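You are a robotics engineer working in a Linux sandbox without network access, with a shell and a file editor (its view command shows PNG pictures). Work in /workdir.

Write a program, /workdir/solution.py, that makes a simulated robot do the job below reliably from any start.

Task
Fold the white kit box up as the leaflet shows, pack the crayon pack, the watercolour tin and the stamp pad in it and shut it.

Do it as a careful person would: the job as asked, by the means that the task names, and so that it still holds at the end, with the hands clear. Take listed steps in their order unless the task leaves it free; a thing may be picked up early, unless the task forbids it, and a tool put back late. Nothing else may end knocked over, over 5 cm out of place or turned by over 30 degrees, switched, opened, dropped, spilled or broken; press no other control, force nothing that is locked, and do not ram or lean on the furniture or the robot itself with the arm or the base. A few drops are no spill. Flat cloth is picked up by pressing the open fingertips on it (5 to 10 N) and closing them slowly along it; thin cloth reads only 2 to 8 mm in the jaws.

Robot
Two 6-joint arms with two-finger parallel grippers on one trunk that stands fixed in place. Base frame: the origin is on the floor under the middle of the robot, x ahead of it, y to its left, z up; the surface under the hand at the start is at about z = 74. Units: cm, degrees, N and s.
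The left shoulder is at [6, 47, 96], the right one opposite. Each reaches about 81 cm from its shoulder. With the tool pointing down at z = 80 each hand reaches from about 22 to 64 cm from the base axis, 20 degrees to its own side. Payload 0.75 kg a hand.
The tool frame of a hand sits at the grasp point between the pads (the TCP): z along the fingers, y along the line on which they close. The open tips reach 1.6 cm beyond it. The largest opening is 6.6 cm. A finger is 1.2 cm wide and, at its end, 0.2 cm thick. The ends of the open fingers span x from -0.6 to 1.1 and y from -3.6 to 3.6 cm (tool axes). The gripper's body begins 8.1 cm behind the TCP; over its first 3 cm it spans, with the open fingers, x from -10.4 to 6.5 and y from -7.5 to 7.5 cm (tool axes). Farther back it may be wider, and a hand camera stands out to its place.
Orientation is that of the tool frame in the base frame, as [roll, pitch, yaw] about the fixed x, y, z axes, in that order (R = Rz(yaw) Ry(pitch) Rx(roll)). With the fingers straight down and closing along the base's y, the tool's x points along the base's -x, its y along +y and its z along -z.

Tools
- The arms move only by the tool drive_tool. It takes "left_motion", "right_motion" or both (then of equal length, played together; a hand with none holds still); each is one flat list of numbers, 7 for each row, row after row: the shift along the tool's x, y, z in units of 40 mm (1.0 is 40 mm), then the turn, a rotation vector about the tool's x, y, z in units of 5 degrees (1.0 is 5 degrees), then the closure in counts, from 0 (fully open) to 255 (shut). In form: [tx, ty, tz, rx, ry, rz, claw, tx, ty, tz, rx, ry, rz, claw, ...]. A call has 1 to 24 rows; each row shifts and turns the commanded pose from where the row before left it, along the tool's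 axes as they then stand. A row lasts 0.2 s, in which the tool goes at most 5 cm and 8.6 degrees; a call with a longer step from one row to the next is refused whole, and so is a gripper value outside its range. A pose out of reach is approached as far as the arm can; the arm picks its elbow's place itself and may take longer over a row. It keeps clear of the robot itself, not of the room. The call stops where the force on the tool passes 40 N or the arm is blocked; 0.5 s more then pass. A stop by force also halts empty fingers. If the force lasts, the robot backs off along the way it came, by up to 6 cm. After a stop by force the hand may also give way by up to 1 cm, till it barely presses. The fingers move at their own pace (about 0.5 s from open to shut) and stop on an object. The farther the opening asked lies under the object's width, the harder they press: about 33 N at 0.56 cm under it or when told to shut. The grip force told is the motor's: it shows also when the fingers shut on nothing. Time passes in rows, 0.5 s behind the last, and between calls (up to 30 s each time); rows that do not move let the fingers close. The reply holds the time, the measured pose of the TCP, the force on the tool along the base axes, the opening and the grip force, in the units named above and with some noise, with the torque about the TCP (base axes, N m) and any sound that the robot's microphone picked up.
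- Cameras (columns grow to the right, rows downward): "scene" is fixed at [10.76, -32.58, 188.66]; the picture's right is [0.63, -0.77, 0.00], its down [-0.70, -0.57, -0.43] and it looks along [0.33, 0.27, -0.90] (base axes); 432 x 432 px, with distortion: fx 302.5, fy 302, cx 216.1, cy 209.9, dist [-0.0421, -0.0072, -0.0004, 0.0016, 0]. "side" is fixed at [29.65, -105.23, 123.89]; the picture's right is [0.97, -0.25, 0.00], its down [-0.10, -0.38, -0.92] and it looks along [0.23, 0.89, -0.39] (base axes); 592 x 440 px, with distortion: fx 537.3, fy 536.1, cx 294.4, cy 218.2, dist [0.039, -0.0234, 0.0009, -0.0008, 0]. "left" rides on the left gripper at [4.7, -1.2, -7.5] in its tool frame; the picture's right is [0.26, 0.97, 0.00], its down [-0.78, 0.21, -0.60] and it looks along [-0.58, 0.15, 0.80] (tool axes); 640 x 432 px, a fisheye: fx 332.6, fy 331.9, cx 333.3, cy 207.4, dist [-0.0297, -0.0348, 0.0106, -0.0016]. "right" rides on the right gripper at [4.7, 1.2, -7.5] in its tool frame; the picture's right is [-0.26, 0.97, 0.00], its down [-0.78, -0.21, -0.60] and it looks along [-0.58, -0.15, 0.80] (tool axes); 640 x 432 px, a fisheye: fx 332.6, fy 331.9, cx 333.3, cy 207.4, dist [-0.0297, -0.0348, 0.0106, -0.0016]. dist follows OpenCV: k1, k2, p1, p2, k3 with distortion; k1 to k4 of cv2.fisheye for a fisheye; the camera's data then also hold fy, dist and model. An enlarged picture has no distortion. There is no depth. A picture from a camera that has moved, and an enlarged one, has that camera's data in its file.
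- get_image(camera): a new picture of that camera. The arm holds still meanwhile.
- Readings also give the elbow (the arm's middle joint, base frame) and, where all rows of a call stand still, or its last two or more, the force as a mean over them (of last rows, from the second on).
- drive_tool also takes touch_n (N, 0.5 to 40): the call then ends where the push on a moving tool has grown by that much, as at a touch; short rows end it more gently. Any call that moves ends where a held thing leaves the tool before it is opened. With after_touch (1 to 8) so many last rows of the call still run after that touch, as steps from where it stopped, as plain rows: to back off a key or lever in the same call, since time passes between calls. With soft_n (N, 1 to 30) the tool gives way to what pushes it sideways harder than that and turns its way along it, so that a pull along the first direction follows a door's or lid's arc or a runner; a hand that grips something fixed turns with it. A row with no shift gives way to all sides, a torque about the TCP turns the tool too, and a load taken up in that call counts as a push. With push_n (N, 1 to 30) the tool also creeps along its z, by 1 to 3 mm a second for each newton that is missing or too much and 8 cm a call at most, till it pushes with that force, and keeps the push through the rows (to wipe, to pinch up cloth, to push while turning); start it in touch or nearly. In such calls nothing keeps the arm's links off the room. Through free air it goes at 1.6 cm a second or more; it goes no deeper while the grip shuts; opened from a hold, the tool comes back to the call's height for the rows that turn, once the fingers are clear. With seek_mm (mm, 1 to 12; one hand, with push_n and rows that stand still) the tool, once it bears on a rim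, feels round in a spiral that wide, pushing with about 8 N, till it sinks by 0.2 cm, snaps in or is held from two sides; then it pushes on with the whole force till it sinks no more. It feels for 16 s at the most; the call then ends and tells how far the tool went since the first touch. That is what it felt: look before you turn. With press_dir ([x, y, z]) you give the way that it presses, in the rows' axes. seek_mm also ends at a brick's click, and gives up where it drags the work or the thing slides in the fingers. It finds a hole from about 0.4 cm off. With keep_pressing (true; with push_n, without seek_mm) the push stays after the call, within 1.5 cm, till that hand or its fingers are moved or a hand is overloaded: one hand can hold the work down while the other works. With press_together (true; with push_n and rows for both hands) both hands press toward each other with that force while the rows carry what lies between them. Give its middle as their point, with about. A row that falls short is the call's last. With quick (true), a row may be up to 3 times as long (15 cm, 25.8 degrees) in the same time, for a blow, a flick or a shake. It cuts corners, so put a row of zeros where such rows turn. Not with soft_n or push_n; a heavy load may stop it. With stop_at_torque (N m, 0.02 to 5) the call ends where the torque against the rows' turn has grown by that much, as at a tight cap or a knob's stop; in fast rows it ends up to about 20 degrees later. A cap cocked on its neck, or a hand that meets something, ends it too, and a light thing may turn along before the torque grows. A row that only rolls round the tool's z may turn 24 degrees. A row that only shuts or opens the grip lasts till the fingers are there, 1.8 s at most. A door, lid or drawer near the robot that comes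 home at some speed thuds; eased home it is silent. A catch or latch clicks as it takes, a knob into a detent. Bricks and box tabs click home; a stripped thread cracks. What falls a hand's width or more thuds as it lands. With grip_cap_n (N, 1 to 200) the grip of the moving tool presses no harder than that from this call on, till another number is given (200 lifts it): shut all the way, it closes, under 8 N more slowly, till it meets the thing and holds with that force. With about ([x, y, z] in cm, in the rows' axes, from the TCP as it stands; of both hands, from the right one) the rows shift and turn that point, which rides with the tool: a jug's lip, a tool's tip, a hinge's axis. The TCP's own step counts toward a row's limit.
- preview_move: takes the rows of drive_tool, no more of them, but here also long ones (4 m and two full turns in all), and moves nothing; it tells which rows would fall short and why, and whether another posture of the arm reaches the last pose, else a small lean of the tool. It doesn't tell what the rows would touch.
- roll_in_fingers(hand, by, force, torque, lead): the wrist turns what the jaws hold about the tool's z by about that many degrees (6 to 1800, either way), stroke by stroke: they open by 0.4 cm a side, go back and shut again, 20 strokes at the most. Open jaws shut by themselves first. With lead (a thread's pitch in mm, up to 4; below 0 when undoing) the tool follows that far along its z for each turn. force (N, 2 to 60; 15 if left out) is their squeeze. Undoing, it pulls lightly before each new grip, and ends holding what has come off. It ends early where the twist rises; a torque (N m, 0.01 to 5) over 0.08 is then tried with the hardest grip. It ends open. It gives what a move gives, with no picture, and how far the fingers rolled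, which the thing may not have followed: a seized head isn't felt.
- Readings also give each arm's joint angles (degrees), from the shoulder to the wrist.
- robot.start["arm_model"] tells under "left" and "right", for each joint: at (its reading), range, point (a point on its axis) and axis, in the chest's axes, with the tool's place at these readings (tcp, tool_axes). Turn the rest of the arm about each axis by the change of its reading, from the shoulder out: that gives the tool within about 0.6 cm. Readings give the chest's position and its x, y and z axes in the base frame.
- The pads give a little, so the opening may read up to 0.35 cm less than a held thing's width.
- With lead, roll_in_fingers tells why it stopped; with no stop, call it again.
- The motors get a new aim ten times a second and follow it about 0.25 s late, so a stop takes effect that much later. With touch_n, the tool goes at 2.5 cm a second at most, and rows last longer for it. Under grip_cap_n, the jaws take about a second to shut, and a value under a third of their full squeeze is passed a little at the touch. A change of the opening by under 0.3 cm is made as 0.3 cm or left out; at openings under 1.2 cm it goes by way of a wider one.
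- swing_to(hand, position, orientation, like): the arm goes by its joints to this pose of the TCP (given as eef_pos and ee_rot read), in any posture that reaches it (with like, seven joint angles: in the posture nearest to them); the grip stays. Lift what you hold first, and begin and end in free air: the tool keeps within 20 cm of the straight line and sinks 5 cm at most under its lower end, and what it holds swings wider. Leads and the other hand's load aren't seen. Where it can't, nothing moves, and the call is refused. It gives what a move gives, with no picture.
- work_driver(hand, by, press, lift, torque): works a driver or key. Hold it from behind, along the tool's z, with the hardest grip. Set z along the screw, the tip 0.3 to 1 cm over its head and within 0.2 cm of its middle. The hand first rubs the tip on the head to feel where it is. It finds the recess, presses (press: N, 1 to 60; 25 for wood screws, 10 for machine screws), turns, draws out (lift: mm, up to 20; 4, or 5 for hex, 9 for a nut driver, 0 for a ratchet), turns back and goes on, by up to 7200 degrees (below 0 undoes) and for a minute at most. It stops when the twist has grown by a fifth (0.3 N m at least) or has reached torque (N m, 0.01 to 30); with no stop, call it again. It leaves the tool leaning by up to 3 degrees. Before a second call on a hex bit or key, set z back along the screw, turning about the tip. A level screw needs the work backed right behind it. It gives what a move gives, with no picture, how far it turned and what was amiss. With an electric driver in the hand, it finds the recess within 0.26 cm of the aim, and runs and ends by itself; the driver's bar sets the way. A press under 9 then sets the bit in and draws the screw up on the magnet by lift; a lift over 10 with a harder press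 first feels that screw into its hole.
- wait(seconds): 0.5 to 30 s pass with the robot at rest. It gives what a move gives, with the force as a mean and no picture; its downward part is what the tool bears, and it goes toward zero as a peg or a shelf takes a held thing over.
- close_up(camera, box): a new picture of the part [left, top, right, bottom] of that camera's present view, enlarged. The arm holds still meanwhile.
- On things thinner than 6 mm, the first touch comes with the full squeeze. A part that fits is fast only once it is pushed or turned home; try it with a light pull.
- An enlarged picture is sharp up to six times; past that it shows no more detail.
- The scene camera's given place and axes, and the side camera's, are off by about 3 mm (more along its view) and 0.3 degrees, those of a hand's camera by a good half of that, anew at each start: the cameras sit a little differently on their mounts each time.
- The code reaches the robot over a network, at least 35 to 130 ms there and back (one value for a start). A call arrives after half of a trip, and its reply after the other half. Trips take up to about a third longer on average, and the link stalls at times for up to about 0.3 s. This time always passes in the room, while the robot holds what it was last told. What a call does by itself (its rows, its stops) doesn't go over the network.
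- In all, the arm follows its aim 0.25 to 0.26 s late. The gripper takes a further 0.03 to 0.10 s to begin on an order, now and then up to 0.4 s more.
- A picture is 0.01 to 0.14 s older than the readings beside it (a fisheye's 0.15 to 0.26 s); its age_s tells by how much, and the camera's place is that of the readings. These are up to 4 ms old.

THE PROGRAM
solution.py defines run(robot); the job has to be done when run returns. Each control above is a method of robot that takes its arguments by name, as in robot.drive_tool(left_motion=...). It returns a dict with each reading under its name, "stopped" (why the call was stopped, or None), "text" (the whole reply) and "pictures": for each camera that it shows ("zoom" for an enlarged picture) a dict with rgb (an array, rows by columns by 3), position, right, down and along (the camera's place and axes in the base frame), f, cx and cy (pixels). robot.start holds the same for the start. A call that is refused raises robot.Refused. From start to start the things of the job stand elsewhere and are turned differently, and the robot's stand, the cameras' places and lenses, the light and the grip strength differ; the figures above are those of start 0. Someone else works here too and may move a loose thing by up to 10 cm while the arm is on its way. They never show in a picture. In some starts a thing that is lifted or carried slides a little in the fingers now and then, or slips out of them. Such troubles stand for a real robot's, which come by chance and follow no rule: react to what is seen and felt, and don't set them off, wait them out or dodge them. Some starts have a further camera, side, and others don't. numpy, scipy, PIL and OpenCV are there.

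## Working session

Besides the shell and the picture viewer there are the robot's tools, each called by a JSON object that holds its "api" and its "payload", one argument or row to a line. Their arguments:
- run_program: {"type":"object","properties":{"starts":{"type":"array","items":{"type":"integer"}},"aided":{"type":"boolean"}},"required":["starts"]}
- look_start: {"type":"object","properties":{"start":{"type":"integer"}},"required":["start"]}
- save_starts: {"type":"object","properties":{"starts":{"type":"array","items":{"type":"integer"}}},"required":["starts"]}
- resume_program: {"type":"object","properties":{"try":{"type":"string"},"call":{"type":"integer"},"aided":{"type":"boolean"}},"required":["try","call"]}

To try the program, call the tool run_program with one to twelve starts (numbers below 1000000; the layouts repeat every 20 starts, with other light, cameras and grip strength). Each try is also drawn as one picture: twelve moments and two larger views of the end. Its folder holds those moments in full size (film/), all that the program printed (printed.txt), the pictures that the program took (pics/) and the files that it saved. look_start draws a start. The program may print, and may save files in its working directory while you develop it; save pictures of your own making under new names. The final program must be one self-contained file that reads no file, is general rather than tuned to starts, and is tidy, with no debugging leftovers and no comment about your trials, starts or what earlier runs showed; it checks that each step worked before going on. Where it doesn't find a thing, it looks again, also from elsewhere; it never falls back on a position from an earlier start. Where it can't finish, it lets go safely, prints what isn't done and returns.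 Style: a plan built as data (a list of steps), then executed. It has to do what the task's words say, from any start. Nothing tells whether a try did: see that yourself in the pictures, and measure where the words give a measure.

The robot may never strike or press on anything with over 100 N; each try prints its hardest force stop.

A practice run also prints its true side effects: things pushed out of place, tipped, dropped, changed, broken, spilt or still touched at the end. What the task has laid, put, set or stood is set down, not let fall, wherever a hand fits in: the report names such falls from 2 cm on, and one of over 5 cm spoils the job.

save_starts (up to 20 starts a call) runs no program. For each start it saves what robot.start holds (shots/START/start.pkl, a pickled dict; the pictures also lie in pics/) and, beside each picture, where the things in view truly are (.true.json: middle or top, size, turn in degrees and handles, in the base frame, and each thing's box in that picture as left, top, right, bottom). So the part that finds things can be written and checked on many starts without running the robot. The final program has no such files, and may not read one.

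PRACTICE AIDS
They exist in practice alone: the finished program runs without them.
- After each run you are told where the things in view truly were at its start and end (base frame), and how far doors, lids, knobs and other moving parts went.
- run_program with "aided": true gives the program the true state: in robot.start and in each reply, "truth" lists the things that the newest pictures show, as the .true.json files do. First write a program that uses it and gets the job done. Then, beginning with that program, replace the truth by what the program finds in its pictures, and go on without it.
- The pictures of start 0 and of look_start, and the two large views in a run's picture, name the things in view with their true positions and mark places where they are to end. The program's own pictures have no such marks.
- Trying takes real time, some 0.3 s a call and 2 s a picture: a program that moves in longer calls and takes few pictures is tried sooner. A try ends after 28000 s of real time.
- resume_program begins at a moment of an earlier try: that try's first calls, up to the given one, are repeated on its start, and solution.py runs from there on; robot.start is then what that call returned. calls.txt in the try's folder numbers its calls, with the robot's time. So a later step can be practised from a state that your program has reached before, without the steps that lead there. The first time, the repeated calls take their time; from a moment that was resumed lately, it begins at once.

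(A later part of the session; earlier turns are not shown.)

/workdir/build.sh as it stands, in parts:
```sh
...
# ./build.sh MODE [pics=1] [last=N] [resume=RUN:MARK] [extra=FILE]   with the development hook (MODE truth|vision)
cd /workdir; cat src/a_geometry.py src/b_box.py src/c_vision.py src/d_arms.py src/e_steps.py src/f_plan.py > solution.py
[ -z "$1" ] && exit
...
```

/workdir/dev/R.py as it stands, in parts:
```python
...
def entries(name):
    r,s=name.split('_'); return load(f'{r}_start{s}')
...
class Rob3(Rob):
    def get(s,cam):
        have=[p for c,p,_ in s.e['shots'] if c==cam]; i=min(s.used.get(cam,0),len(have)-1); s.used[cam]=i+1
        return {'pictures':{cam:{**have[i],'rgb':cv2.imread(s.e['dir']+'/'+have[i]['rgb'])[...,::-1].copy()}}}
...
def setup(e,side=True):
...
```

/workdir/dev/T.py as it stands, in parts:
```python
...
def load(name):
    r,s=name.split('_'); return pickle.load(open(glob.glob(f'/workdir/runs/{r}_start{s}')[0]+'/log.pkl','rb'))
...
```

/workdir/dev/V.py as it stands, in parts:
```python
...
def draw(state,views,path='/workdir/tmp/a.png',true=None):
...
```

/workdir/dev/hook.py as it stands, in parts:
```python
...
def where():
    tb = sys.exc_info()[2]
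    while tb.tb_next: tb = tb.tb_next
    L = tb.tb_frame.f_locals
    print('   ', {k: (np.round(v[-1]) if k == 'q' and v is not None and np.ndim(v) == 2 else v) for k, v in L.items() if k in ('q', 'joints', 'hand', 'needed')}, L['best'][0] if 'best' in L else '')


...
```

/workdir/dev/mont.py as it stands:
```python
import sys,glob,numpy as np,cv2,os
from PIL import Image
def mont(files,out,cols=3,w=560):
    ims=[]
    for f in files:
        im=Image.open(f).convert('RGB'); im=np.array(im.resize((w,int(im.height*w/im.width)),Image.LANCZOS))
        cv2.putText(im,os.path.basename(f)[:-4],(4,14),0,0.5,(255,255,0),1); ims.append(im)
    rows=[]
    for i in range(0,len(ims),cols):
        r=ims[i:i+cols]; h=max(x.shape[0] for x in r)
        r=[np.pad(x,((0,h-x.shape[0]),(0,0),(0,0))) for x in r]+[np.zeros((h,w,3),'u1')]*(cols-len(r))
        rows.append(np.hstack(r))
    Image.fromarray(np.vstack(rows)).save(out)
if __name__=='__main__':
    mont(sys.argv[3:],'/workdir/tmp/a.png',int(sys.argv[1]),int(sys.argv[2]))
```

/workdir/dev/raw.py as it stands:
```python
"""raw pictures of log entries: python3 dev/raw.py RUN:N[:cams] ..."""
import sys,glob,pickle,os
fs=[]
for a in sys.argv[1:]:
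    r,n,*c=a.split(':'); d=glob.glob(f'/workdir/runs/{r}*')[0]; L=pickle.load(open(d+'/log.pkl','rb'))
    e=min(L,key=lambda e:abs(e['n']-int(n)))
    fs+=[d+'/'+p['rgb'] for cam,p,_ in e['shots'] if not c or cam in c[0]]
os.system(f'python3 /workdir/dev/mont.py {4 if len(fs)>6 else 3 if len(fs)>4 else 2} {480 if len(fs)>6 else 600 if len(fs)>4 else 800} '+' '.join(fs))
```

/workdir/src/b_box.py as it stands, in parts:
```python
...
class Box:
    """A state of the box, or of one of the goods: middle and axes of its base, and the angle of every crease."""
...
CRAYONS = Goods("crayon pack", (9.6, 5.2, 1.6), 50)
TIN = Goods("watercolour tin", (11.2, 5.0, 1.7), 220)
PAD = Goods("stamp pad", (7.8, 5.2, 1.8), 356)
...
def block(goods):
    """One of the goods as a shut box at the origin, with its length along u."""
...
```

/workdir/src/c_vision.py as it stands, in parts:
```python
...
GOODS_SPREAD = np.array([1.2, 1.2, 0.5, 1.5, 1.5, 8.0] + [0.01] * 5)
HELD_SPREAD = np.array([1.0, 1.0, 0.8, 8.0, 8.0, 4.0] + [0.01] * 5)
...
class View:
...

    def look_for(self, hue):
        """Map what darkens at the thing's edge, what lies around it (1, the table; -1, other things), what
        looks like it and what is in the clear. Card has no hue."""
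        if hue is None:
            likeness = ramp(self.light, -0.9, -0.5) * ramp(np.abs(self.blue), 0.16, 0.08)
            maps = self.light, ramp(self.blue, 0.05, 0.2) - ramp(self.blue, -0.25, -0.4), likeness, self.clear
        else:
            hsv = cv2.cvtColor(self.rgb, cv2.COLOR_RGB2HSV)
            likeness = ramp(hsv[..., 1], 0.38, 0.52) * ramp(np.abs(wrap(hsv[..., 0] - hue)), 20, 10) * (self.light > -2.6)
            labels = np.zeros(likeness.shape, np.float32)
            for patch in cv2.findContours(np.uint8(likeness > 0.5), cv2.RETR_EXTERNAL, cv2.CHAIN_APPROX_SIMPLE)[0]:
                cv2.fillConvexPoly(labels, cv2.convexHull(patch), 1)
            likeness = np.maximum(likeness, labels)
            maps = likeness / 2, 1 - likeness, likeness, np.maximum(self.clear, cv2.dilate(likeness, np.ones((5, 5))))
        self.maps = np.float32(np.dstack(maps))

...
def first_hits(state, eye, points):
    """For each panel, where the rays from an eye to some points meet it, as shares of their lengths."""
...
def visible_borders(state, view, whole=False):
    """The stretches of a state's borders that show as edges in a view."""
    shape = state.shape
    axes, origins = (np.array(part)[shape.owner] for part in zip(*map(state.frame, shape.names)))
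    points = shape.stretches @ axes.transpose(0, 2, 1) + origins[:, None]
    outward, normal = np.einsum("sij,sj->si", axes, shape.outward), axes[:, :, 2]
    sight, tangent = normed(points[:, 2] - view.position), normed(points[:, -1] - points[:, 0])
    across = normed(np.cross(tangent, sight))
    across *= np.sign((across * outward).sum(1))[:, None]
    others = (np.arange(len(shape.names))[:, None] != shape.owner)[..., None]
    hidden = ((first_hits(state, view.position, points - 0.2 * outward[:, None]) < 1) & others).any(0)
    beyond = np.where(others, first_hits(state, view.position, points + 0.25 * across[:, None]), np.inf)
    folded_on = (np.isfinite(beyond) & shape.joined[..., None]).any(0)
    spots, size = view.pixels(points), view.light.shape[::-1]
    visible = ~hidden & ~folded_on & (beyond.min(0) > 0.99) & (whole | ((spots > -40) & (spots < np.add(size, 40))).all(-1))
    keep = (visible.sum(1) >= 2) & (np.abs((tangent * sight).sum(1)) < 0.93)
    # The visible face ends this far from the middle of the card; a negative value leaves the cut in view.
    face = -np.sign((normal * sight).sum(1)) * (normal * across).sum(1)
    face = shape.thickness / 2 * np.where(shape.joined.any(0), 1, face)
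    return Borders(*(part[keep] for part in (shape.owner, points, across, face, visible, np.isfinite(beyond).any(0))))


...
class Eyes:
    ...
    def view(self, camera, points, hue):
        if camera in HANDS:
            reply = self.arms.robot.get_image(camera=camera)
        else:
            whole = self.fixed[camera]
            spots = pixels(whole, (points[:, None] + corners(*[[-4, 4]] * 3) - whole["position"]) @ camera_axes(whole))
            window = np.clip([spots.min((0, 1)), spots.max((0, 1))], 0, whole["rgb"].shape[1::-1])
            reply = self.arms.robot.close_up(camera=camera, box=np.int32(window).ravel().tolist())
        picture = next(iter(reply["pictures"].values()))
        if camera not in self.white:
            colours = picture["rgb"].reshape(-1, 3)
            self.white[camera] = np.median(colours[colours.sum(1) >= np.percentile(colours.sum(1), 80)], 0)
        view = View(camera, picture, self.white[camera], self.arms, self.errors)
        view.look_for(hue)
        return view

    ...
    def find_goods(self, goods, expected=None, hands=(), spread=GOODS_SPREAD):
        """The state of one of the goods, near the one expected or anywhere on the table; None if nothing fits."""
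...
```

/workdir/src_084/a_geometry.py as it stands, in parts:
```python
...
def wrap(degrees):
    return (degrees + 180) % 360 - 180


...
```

View /workdir/tmp/a.png

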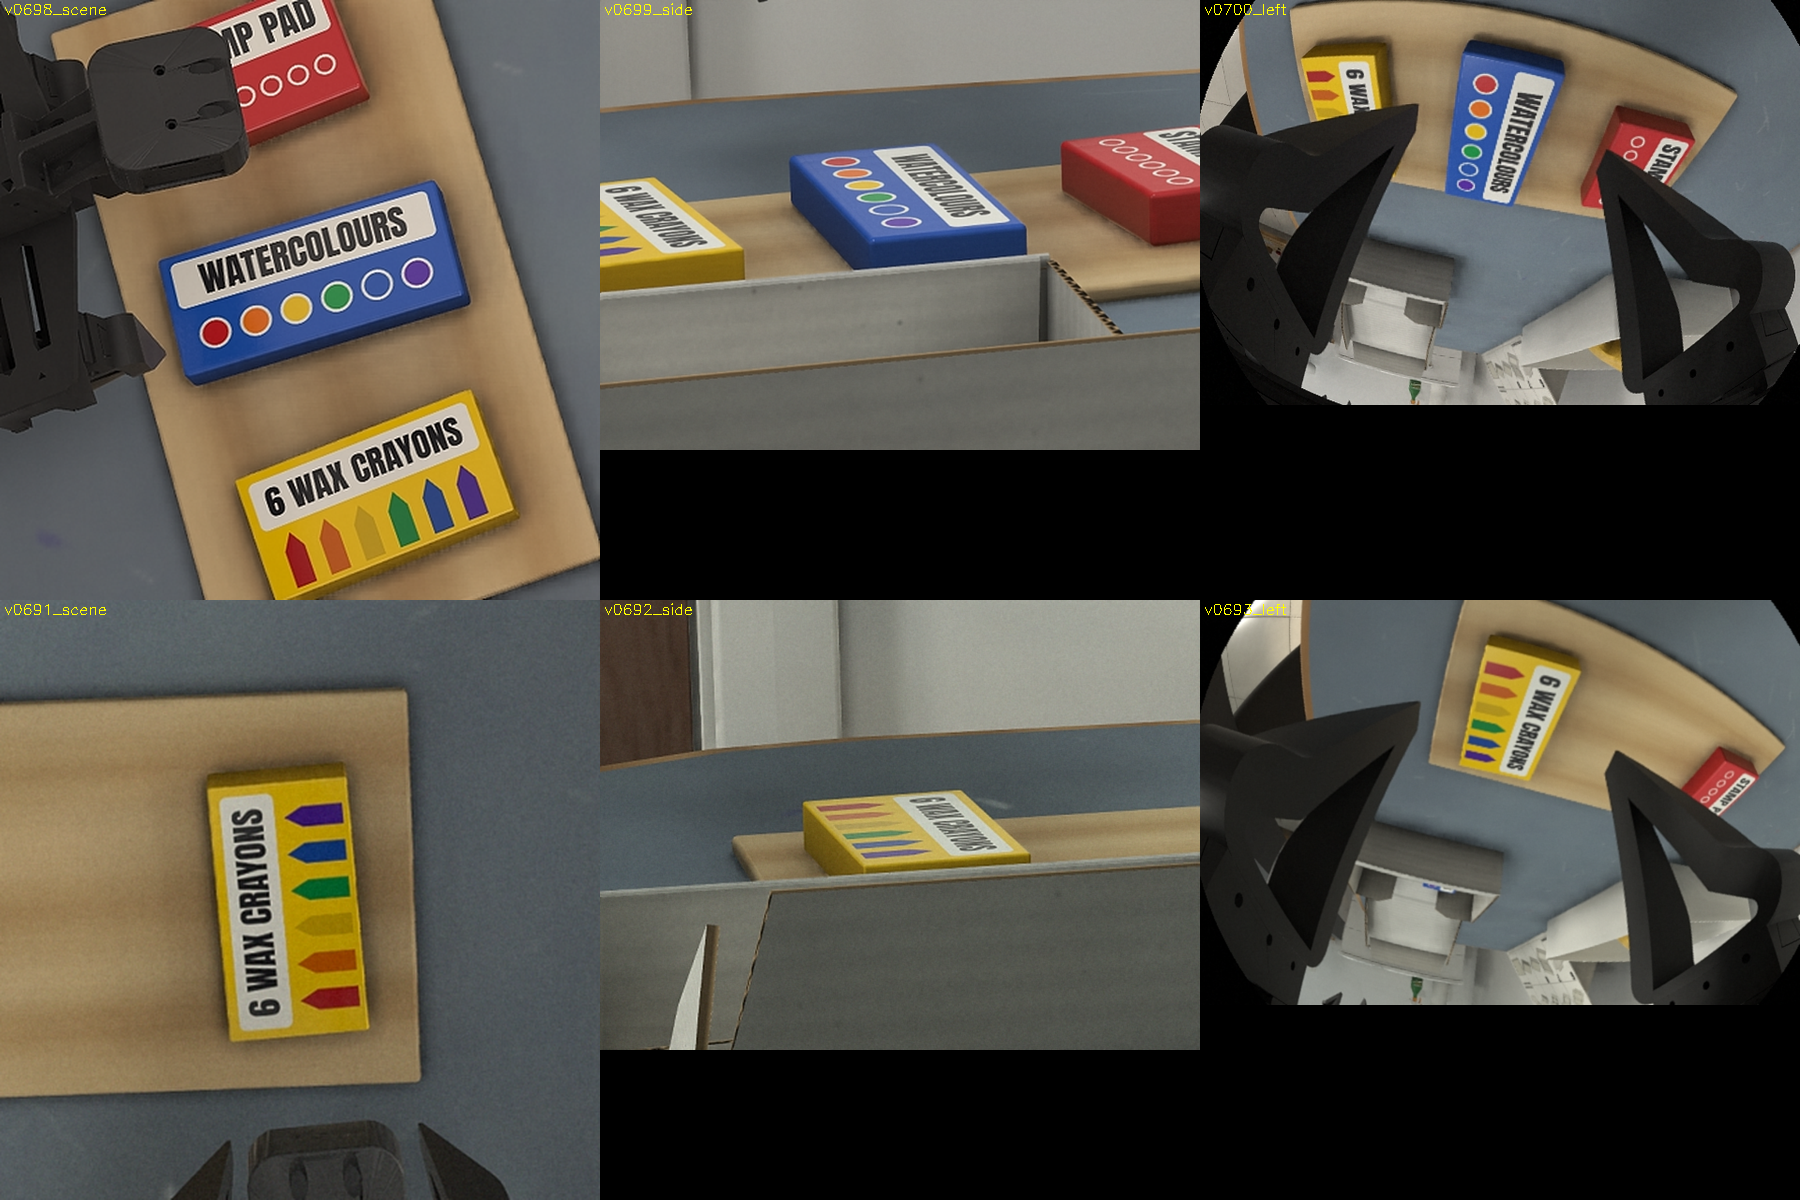

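```bash
cd /workdir && sed -n '700,710p;728,750p' runs/090_start13/calls.txt | tr '\n' ';'; echo; python3 - <<'E'
import pickle,numpy as np
np.set_printoptions(suppress=True,precision=2,linewidth=200)
L=pickle.load(open('/workdir/runs/090_start13/log.pkl','rb'))
for e in L:
    if 690<e['n']<750: print(e['n'],e['caller'],e['joints']['left'],e['error']['left'],e['readings']['left_force'],e['readings']['left_width'],e['readings']['left_eef_pos'])
E
cat runs/090_start13/printed.txt | head; ls runs/090_start13/film
```

```text
700 907.5 s get_image;701 909.0 s drive_tool;702 909.8 s drive_tool;703 911.4 s drive_tool;704 917.3 s drive_tool;705 918.6 s drive_tool;706 919.4 s drive_tool;707 920.2 s drive_tool;708 921.7 s drive_tool;709 922.5 s drive_tool;710 923.5 s drive_tool;728 937.9 s get_image;729 939.7 s drive_tool;730 940.5 s drive_tool;731 942.1 s drive_tool;732 944.5 s drive_tool;733 948.0 s drive_tool;734 948.1 s close_up;735 948.2 s close_up;736 948.5 s close_up;737 948.6 s close_up;738 948.8 s get_image;739 949.6 s drive_tool;740 950.5 s drive_tool;741 952.1 s drive_tool;742 952.9 s drive_tool;743 954.1 s drive_tool;744 956.0 s drive_tool;745 957.2 s drive_tool;746 957.3 s close_up;747 957.5 s close_up;748 957.6 s get_image;749 957.8 s close_up;750 957.9 s close_up;
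692 find [ 25.01 -22.17 135.09  26.86  44.15 -52.91] [-1.28  0.11  0.06  3.63  1.66 -0.49] [2.3, -1.7, 1.2] 6.6 [30.75, 28.51, 97.33]
696 find [  9.03  12.53 120.68  18.19  40.48 -81.85] [-1.99 -1.26  0.53  3.18  2.83 -1.06] [-6.2, -0.1, 1.1] 6.6 [41.78, 37.21, 84.04]
700 find [  7.67  21.22 109.18  17.82  46.41 -92.14] [-2.08 -1.06  0.36  3.18  2.68 -1.16] [-8.1, 0.9, 1.2] 6.6 [45.9, 37.15, 82.91]
720 <lambda> [ 24.9  -21.59 135.06  26.85  44.24 -52.99] [-1.43 -0.05  0.02  3.37  2.01 -0.36] [4.0, -3.4, -0.4] 6.58 [30.78, 28.55, 97.03]
724 find [ 24.84 -21.56 135.08  26.87  44.36 -53.08] [-1.43 -0.05  0.02  3.37  2.01 -0.36] [3.9, -2.7, -0.2] 6.58 [30.75, 28.58, 96.99]
728 find [  6.47  20.22 108.14  17.16  48.71 -92.32] [-2.01 -0.92  0.28  3.09  2.64 -1.09] [-7.4, -0.4, 1.3] 6.58 [46.2, 37.98, 84.01]
735 pack [ 49.76  42.05  71.74   8.79  52.5  -43.11] [-1.68 -0.41  0.36  3.23  2.4  -0.85] [-7.1, 8.4, 0.0] 4.95 [40.85, 2.06, 82.9]
738 find [ 49.76  42.05  71.74   8.79  52.5  -43.11] [-1.63 -0.57  0.43  3.2   2.62 -0.99] [-7.1, 8.4, 0.0] 4.95 [40.85, 2.06, 82.9]
748 find [ 44.74  32.57  85.15  10.83  49.12 -49.84] [-2.34 -0.48  0.8   2.93  3.01 -0.97] [6.9, -6.9, -1.2] 5.76 [41.25, 8.07, 84.86]
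00_0s.png
01_39s.png
02_85s.png
03_127s.png
04_180s.png
05_251s.png
06_367s.png
07_508s.png
08_700s.png
09_824s.png
10_966s.png
11_1104s.png
```

```bash
cd /workdir && sed -n '805,832p' runs/090_start9/calls.txt | tr '\n' ';'; python3 dev/raw.py 090_start9:811 090_start9:854
```

```text
805 972.6 s get_image;806 973.7 s drive_tool;807 975.7 s drive_tool;808 978.6 s drive_tool;809 978.7 s close_up;810 978.8 s close_up;811 978.9 s get_image;812 979.7 s drive_tool;813 980.7 s drive_tool;814 982.0 s drive_tool;815 984.6 s drive_tool;816 985.7 s drive_tool;817 986.7 s drive_tool;818 987.5 s drive_tool;819 988.7 s drive_tool;820 989.5 s drive_tool;821 990.6 s drive_tool;822 995.2 s drive_tool;823 996.0 s swing_to;824 999.2 s drive_tool;825 1000.0 s swing_to;826 1000.8 s swing_to;827 1001.6 s swing_to;828 1001.6 s close_up;829 1001.7 s close_up;830 1001.8 s get_image;831 1001.9 s get_image;832 1008.9 s drive_tool;
```

View /workdir/tmp/a.png

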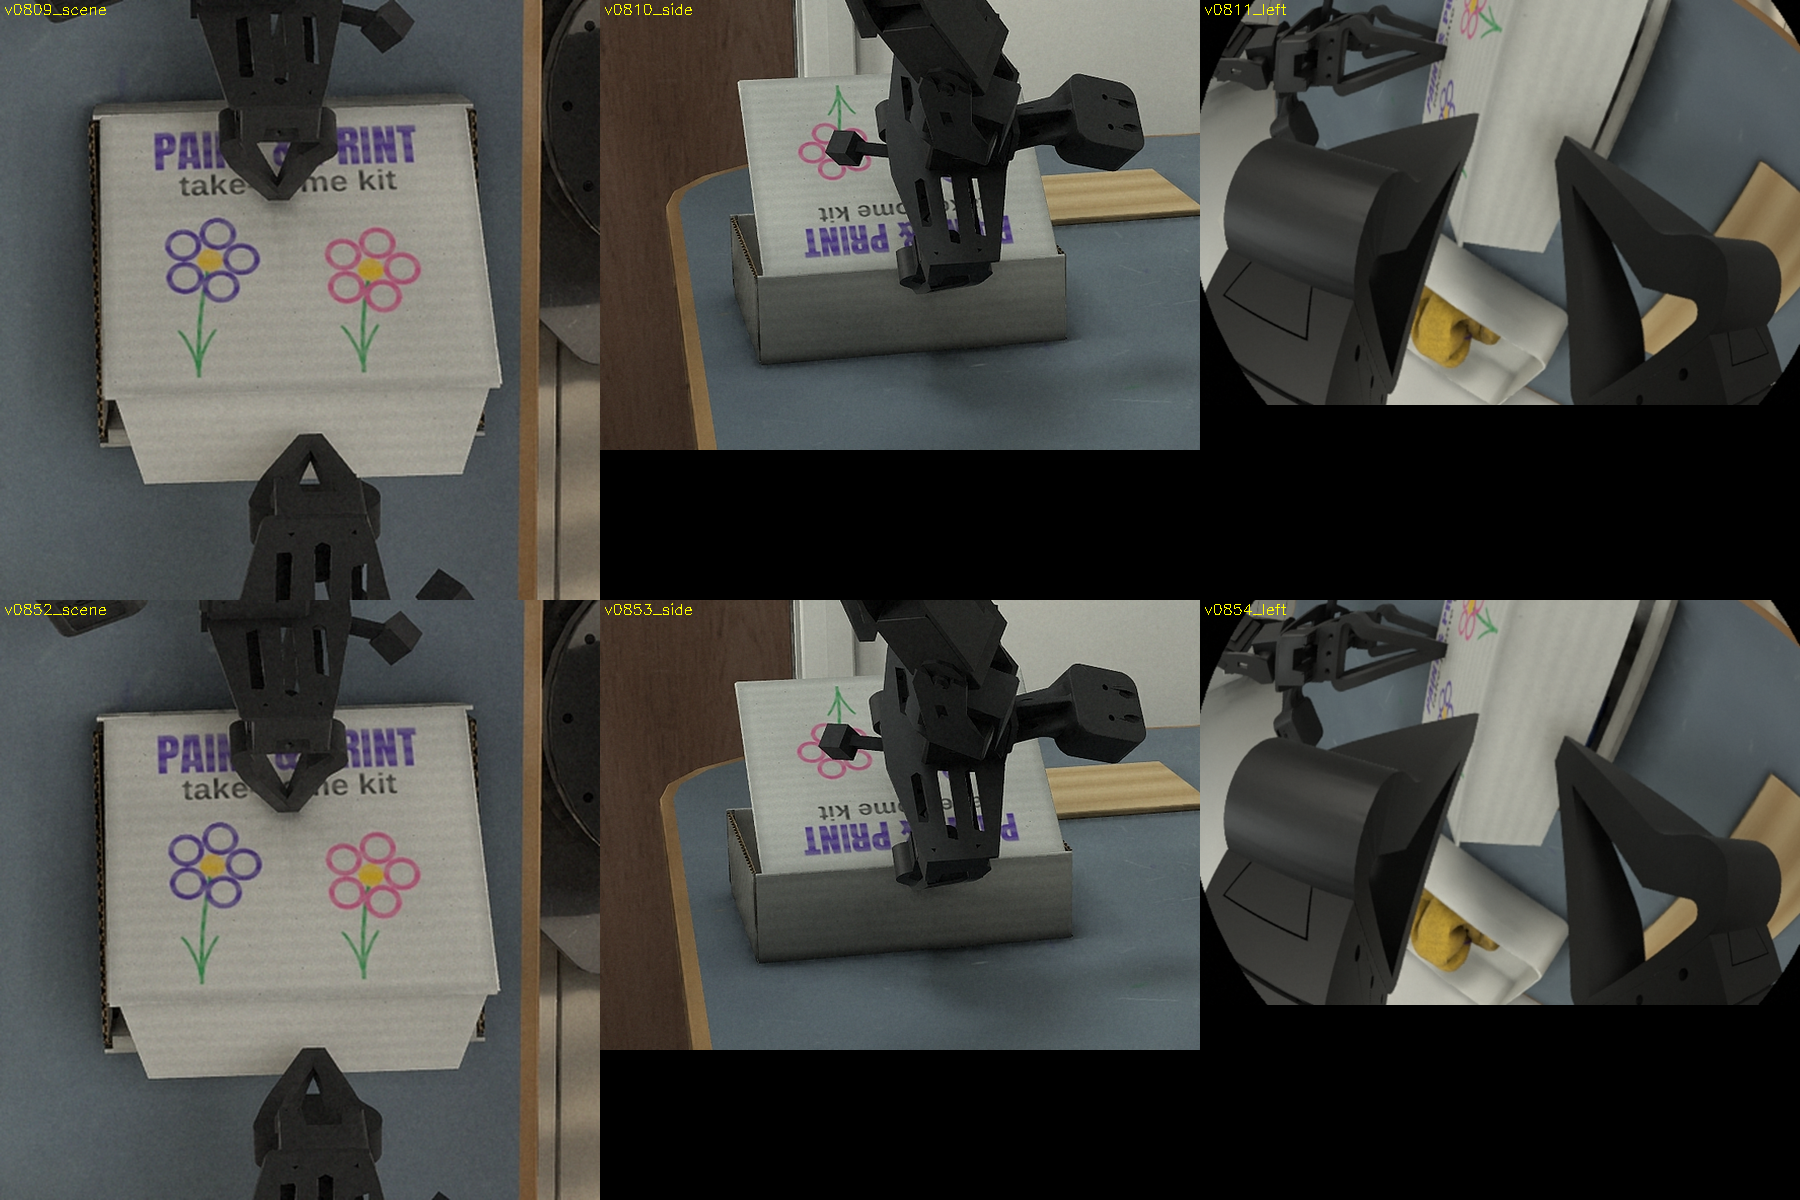

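```bash
cd /workdir && python3 - <<'E'
p='src/c_vision.py'; s=open(p).read()
s=s.replace('''    def look_for(self, hue):
        """Map what darkens at the thing's edge, what lies around it (1, the table; -1, other things), what
        looks like it and what is in the clear. Card has no hue."""
        if hue is None:''','''    def look_for(self, hue, box):
        """Map what darkens at the thing's edge, what lies around it (1, the table; -1, other things), what
        looks like it and what is in the clear. Card has no hue; the box may hide a thing that has one."""
        self.screen = hue and box
        if hue is None:''')
s=s.replace('''    beyond = np.where(others, first_hits(state''','''    if view.screen:
        hidden |= (first_hits(view.screen, view.position, points - 0.5 * Z - 2.5 * sight[:, None]) < 1).any(0)
    beyond = np.where(others, first_hits(state''')
s=s.replace("view.look_for(hue)","view.look_for(hue, self.box)")
open(p,'w').write(s)
E
ls dev; sed -n 1,60p dev/vs.py
```

```text
P.sh
R.py
S.py
T.py
V.py
__pycache__
box.py
chain.py
chain2.py
ctl.py
dry.py
dry2.py
ev.py
fitk.py
geo.py
hook.py
lib0.py
lid.py
mont.py
opt.py
ov.py
peek.py
raw.py
rect.py
scan.py
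steps.py
vs.py
"""vision error statistics straight from logs: python3 dev/vs.py RUN"""
import sys; sys.path.insert(0,'/workdir/dev')
from T import *
from collections import defaultdict
TR={v[0]:k for k,v in S.TRUTH.items()}
tab=defaultdict(list)
for d in sorted(glob.glob(f'/workdir/runs/{sys.argv[1]}_*')):
    L=[e for e in pickle.load(open(d+'/log.pkl','rb')) if e['caller']!='find' and e['true']]
    D=np.array([B(e['true']).change_to(B(e['found'])) for e in L]); g=np.median(D[:,:6],0); D[:,:6]-=g; D[:,8]+=D[:,7]; D[:,7]=0
    print(d[-10:],'gauge',g.round(2),len(L))
    for e,x in zip(L,D):
        x[6:]*=[TR.get(k,'lid flap') in e['fresh'] for k in S.CREASES]; tab[e['step'],e['caller'][:8]].append(x)
for k in sorted(tab):
    D=np.abs(tab[k]); bad={'pos':(np.linalg.norm(D[:,:3],axis=1)>.6).sum(),'rot':(np.linalg.norm(D[:,3:6],axis=1)>3).sum(),**{S.SHORT[c]:(D[:,6+i]>9).sum() for i,c in enumerate(S.CREASES)}}
    if any(bad.values()): print(k,len(D),{a:int(b) for a,b in bad.items() if b})
```

```bash
cd /workdir && cat dev/R.py; cat dev/T.py | head -20; cat dev/V.py | head -50
```

```text
"""replay single logged looks with the present sources: python3 dev/R.py RUN_START N (draws); or from R import *"""
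import sys; sys.path.insert(0,'/workdir/dev')
from V import *
def thaw(x):
    if isinstance(x,tuple) and x and isinstance(x[0],str) and x[0]=='Box': return Box(*x[1:4])
    return x
def entries(name):
    r,s=name.split('_'); return load(f'{r}_start{s}')
FIX={}
class Rob3(Rob):
    def get(s,cam):
        have=[p for c,p,_ in s.e['shots'] if c==cam]; i=min(s.used.get(cam,0),len(have)-1); s.used[cam]=i+1
        return {'pictures':{cam:{**have[i],'rgb':cv2.imread(s.e['dir']+'/'+have[i]['rgb'])[...,::-1].copy()}}}
    def close_up(s,camera,box): return s.get(camera)
    def get_image(s,camera): return s.get(camera)
def setup(e,side=True):
    if e['dir'] not in FIX: FIX[e['dir']]=pickle.load(open(e['dir']+'/marks.pkl','rb'))[0]['cams']
    rob=Rob3(e); rob.used={}; rob.start['pictures']={k:v for k,v in FIX[e['dir']].items() if side or k!='side'}
    arms=Arms(rob); eyes=Eyes(arms); vars(eyes).update({k:thaw(v) for k,v in e['eyes'].items()})
    for h in HANDS: arms.arm[h].error=eyes.errors[SLOTS[h]]
    fit0=eyes.fit_box
    def spy(expected,spread,views,*a): r=fit0(expected,spread,views,*a); eyes.last=r,views; return r
    eyes.fit_box=spy
    return eyes
def look(e,expected=None,before=None):
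    eyes=setup(e); hands=[h for h in e['hands'] if any(c==h for c,_,_ in e['shots'])]
    if before: eyes.box=before
    return eyes.find_box(expected or Box(*e['expected']),hands,[Grip(*g) for g in e['grips']],e['lost']),eyes
if __name__=='__main__':
    e=next(e for e in entries(sys.argv[1]) if e['n']==int(sys.argv[2])); true=Box(*e['true'])
    got,eyes=look(e,true if os.environ.get('FROM_TRUE') else None); F,views=eyes.last
    draw(F.state,views,true=true if os.environ.get('TRUE') else None)
    print(list(SHORT.values())); print('true',np.round(list(true.angles.values()))); print('exp',true.change_to(Box(*e['expected'])).round(1)); print('fit',true.change_to(F.state).round(1)); print(F.seen.round(),F.found.round(),F.score)
"""compact table: python3 dev/T.py RUN_START STEP 'front,top,...' [every]"""
import sys,pickle,glob,importlib.util,numpy as np
spec=importlib.util.spec_from_file_location('sol','/workdir/solution.py'); S=importlib.util.module_from_spec(spec); spec.loader.exec_module(S)
np.set_printoptions(suppress=True,linewidth=200,precision=1)
LONG={v:k for k,v in S.SHORT.items()}
def load(name):
    r,s=name.split('_'); return pickle.load(open(glob.glob(f'/workdir/runs/{r}_start{s}')[0]+'/log.pkl','rb'))
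def B(p): return p and S.Box(*p)
def tool(e,h): return S.Pose(*S.forward(h,e['joints'][h]+e['error'][h])[:2],e['readings'][h+'_width'])
if __name__=='__main__':
    names=sys.argv[3].split(','); lo,hi=(map(int,sys.argv[4].split('-')) if len(sys.argv)>4 else (0,9999))
    for name in sys.argv[1].split(','):
        print('##',name,' '.join(names)); last=None
        for e in load(name):
            if e['step']!=int(sys.argv[2]) or e['caller']=='find' or not lo<=e['n']<=hi: continue
            t,f=B(e['true']) or B(e['found']),B(e['found'])
            s=' '.join(f"{t.angles[LONG[k]]:.0f}"+(f"({f.angles[LONG[k]]:.0f})" if abs(f.angles[LONG[k]]-t.angles[LONG[k]])>7 else '') for k in names)
            hs=''
            for h in S.HANDS:
                p=tool(e,h)
"""vision harness: replays logged looks"""
import sys,glob,pickle,time,os; os.environ.setdefault('OPENBLAS_NUM_THREADS','1'); sys.path.insert(0,'/workdir')
import importlib.util
src=''.join(open(f'/workdir/src/{n}.py').read() for n in 'a_geometry b_box c_vision d_arms e_steps f_plan'.split()); exec(compile(src,'sol','exec'))
cv2.setNumThreads(1); np.set_printoptions(suppress=True,linewidth=220,precision=2)
SHORT = {n: ''.join(w[0] for w in n.split()).upper() if ' ' in n else n for n in CREASES}
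def load(run):
    d=glob.glob(f'/workdir/runs/{run}')[0]; L=pickle.load(open(d+'/log.pkl','rb'))
    for e in L: e['dir']=d
    return L
def pic(e,cam):
    for c,p,_ in e['shots']:
        if c==cam: return {**p,'rgb':cv2.imread(e['dir']+'/'+p['rgb'])[...,::-1].copy()}
class Rob:
    class Refused(Exception): pass
    def __init__(s,e): s.e=e; s.start={**e['readings'],'pictures':{}}
def draw(state,views,path='/workdir/tmp/a.png',true=None):
    fs=[]
    for v in views:
        im=v.picture['rgb'][...,::-1].copy(); im[v.clear<.5]=im[v.clear<.5]*.6+np.array([60,0,60])
        s=800/im.shape[1]; im=cv2.resize(im,None,fx=s,fy=s,interpolation=cv2.INTER_CUBIC)
        for st,col in ((true,(255,255,0)),(state,None)):
            if st is None: continue
            b=visible_borders(st,v)
            if not len(b.owner): continue
            ev,cl=edge_evidence(b,v,.2); q=(v.pixels(b.points+(np.abs(b.face)[:,None]*b.across)[:,None])+.5)*s-.5
            for qq,vis,x,bk in zip(q,b.visible,ev.max(1),b.backed):
                for p in qq[vis]: cv2.circle(im,tuple(int(c*16) for c in np.clip(p,-99,2000)),(20 if col else 36),col or ((0,200,0) if x>1.5 else (0,0,255)),1 if bk.mean()>.5 else -1,cv2.LINE_AA,4)
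        f=f'/workdir/tmp/ov{len(fs)}.png'; cv2.imwrite(f,im); fs.append(f)
    os.system(f'python3 /workdir/dev/mont.py 2 800 '+' '.join(fs))
```

```bash
cd /workdir && cat > dev/G.py <<'E'
"""replay goods looks: python3 dev/G.py RUN_START[,..] [N to draw]"""
import sys; sys.path.insert(0,'/workdir/dev')
from R import *
G={g.name:g for g in (TIN,CRAYONS,PAD)}
for name in sys.argv[1].split(','):
    prev={}
    for e in entries(name):
        if e['caller']!='find': continue
        if len(sys.argv)>2 and e['n']!=int(sys.argv[2]): continue
        g=G[e['goods']]; eyes=setup(e,not os.environ.get('NOSIDE')); t=e['truth'][g.name]; true=np.array(t['centre'])-Z*g.size[2]/2
        exp=e['expected'] and Box(*e['expected'],block(g).shape); held=abs(e['readings']['left_width']-g.size[1])<.4 and true[2]>77
        if exp and true[1]>20 and g in prev and prev[g]: exp=prev[g]
        if os.environ.get('NOSIDE'): eyes.views=lambda p,h,hue=None:[eyes.view(c,p,hue) for c in ('scene',*h)]
        got=eyes.find_goods(g,exp,e['hands'],HELD_SPREAD if held else GOODS_SPREAD); F,views=eyes.last; prev[g]=got
        print(name,e['n'],g.name[:6],'held' if held else 'board' if true[1]>20 else 'box',len(views),f'{F.found.sum():.0f}/{F.seen.sum():.0f}','old',np.round(e['found'][0]-true,1),'new',np.round(F.state.middle-true,1),round(wrap(2*(F.state.heading-t['yaw']))/2),'' if got else 'LOST')
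        if len(sys.argv)>2: draw(F.state,views)
E
python3 dev/G.py 090_9,090_13,090_16
```

```text
090_9 657 waterc board 2 15/21 old [-0.1 -0.4  1. ] new [-0.   0.1 -0.5] 0 
090_9 661 waterc board 3 34/35 old [-0.1 -0.4  0.8] new [-0.1  0.1 -0.4] 0 
090_9 670 waterc held 3 19/19 old [ 0.  -0.3  1. ] new [ 0.   0.2 -1.3] 0 
090_9 681 waterc box 3 23/23 old [ 0.   0.1 -0.4] new [ 0.  0. -0.] 0 
090_9 689 crayon board 2 13/17 old [-0.3 -0.7  1.3] new [ 0.3 -0.  -0.5] -4 
090_9 693 crayon board 3 25/25 old [-0.1 -0.4  1. ] new [-0.  -0.1 -0.1] 0 
090_9 716 crayon board 2 9/13 old [-0.4  0.  -0.3] new [-0.4  0.  -0.3] -3 
090_9 720 crayon board 3 24/25 old [-0.1  0.  -0.1] new [-0.1  0.  -0.1] 0 
090_9 729 crayon held 3 18/18 old [ 0.1  0.1 -0.5] new [ 0.1  0.  -0.6] -1 
090_9 740 crayon box 3 26/26 old [0.1 0.1 0.1] new [0.1 0.1 0.1] 0 
090_9 748 stamp  board 2 19/22 old [-0.1  0.1 -0.2] new [-0.2  0.1 -0.3] -4 
090_9 752 stamp  board 3 33/34 old [-0.1 -0.  -0.2] new [-0.1  0.  -0.2] -1 
090_9 762 stamp  held 3 17/18 old [ 0.2 -0.5 -0.3] new [ 0.2 -0.2 -0.8] -2 
090_9 773 stamp  box 3 25/25 old [ 0.1  0.1 -0.4] new [ 0.1  0.1 -0.4] 0 
090_13 692 waterc board 2 10/19 old [-3.4 -0.4  0.2] new [-3.2 -0.4  0.1] 10 
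090_13 696 waterc board 3 30/30 old [-0.7 -0.1  0.1] new [-0.6  0.  -0.2] 0 
090_13 700 waterc board 3 31/31 old [-0.7 -0.1  0.1] new [-0.6  0.  -0.3] 0 
090_13 724 waterc board 2 8/18 old [-0.6  0.2  0.6] new [-0.3  0.3 -1.3] 6 
090_13 728 waterc board 3 33/33 old [-0.7 -0.   0.1] new [-0.6  0.  -0.3] 0 
090_13 738 waterc held 3 20/21 old [-0.4  0.1 -0.2] new [-0.  -0.  -1.2] -3 
090_13 748 waterc box 3 23/23 old [-0.4  0.1 -0.7] new [-0.5  0.1 -0.2] 1 
090_13 756 crayon board 2 17/19 old [-0.6 -0.4  0.4] new [-0.6 -0.2 -0.4] 2 
090_13 760 crayon board 3 29/29 old [-0.7 -0.1  0.1] new [-0.7  0.  -0.1] 0 
090_13 769 crayon held 3 18/18 old [-0.4  0.1 -0.3] new [-0.4  0.1 -0.3] -2 
090_13 780 crayon box 3 24/24 old [-0.4  0.1 -0.1] new [-0.4  0.1 -0.1] 0 
090_13 788 stamp  board 2 19/27 old [-0.6  0.  -0.2] new [-0.6  0.  -0.2] -3 
090_13 792 stamp  board 3 39/39 old [-0.7  0.  -0.3] new [-0.7  0.  -0.3] 0 
090_13 802 stamp  held 3 22/22 old [-0.3 -0.2 -0.7] new [-0.3 -0.2 -0.7] -2 
090_13 813 stamp  box 3 24/24 old [-0.2  0.2 -0.6] new [-0.2  0.2 -0.6] 1 
090_16 631 waterc board 2 10/14 old [-0.2 -0.5 -0.5] new [-0.2 -0.5 -0.5] -2 
090_16 635 waterc board 3 28/30 old [-0.2 -0.5 -0.7] new [-0.2 -0.5 -0.7] -1 
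090_16 644 waterc held 3 21/25 old [-0.5 -0.6  0.2] new [-0.5 -0.6  0.2] -1 
090_16 654 waterc box 3 30/31 old [-0.4 -0.5 -0.4] new [-0.5 -0.6 -0.1] -1 
090_16 662 crayon board 2 24/26 old [-0.3 -1.1  0.1] new [-0.3 -1.1  0.1] -3 
090_16 666 crayon board 3 36/36 old [-0.3 -0.7 -0.1] new [-0.3 -0.7 -0.1] -1 
090_16 676 crayon held 3 24/24 old [-0.3 -0.7 -0. ] new [-0.3 -0.7 -0. ] -4 
090_16 687 crayon box 3 31/31 old [-0.6 -0.6  0. ] new [-0.6 -0.6  0. ] -1 
090_16 695 stamp  board 2 19/22 old [-0.4 -0.5 -0.2] new [-0.4 -0.5 -0.2] 0 
090_16 699 stamp  board 3 34/34 old [-0.4 -0.8 -0.2] new [-0.4 -0.8 -0.2] -1 
090_16 708 stamp  held 3 20/21 old [-0.4 -0.3 -0. ] new [-0.4 -0.3 -0. ] -2 
090_16 719 stamp  box 3 34/34 old [-0.3 -0.4 -0.4] new [-0.3 -0.4 -0.4] -1 
```

```bash
cd /workdir && python3 dev/G.py 090_13 692 && cp tmp/a.png tmp/b.png && python3 dev/G.py 090_13 738 && python3 -c "
import cv2,numpy as np
a,b=cv2.imread('/workdir/tmp/b.png'),cv2.imread('/workdir/tmp/a.png'); im=np.vstack([a,b]); cv2.imwrite('/workdir/tmp/a.png',cv2.resize(im,None,fx=.8,fy=.8,interpolation=cv2.INTER_AREA))"
```

```text
090_13 692 waterc board 2 10/19 old [-3.4 -0.4  0.2] new [-3.2 -0.4  0.1] 10 
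090_13 738 waterc held 3 20/21 old [-0.4  0.1 -0.2] new [-0.  -0.  -1.2] -3 
```

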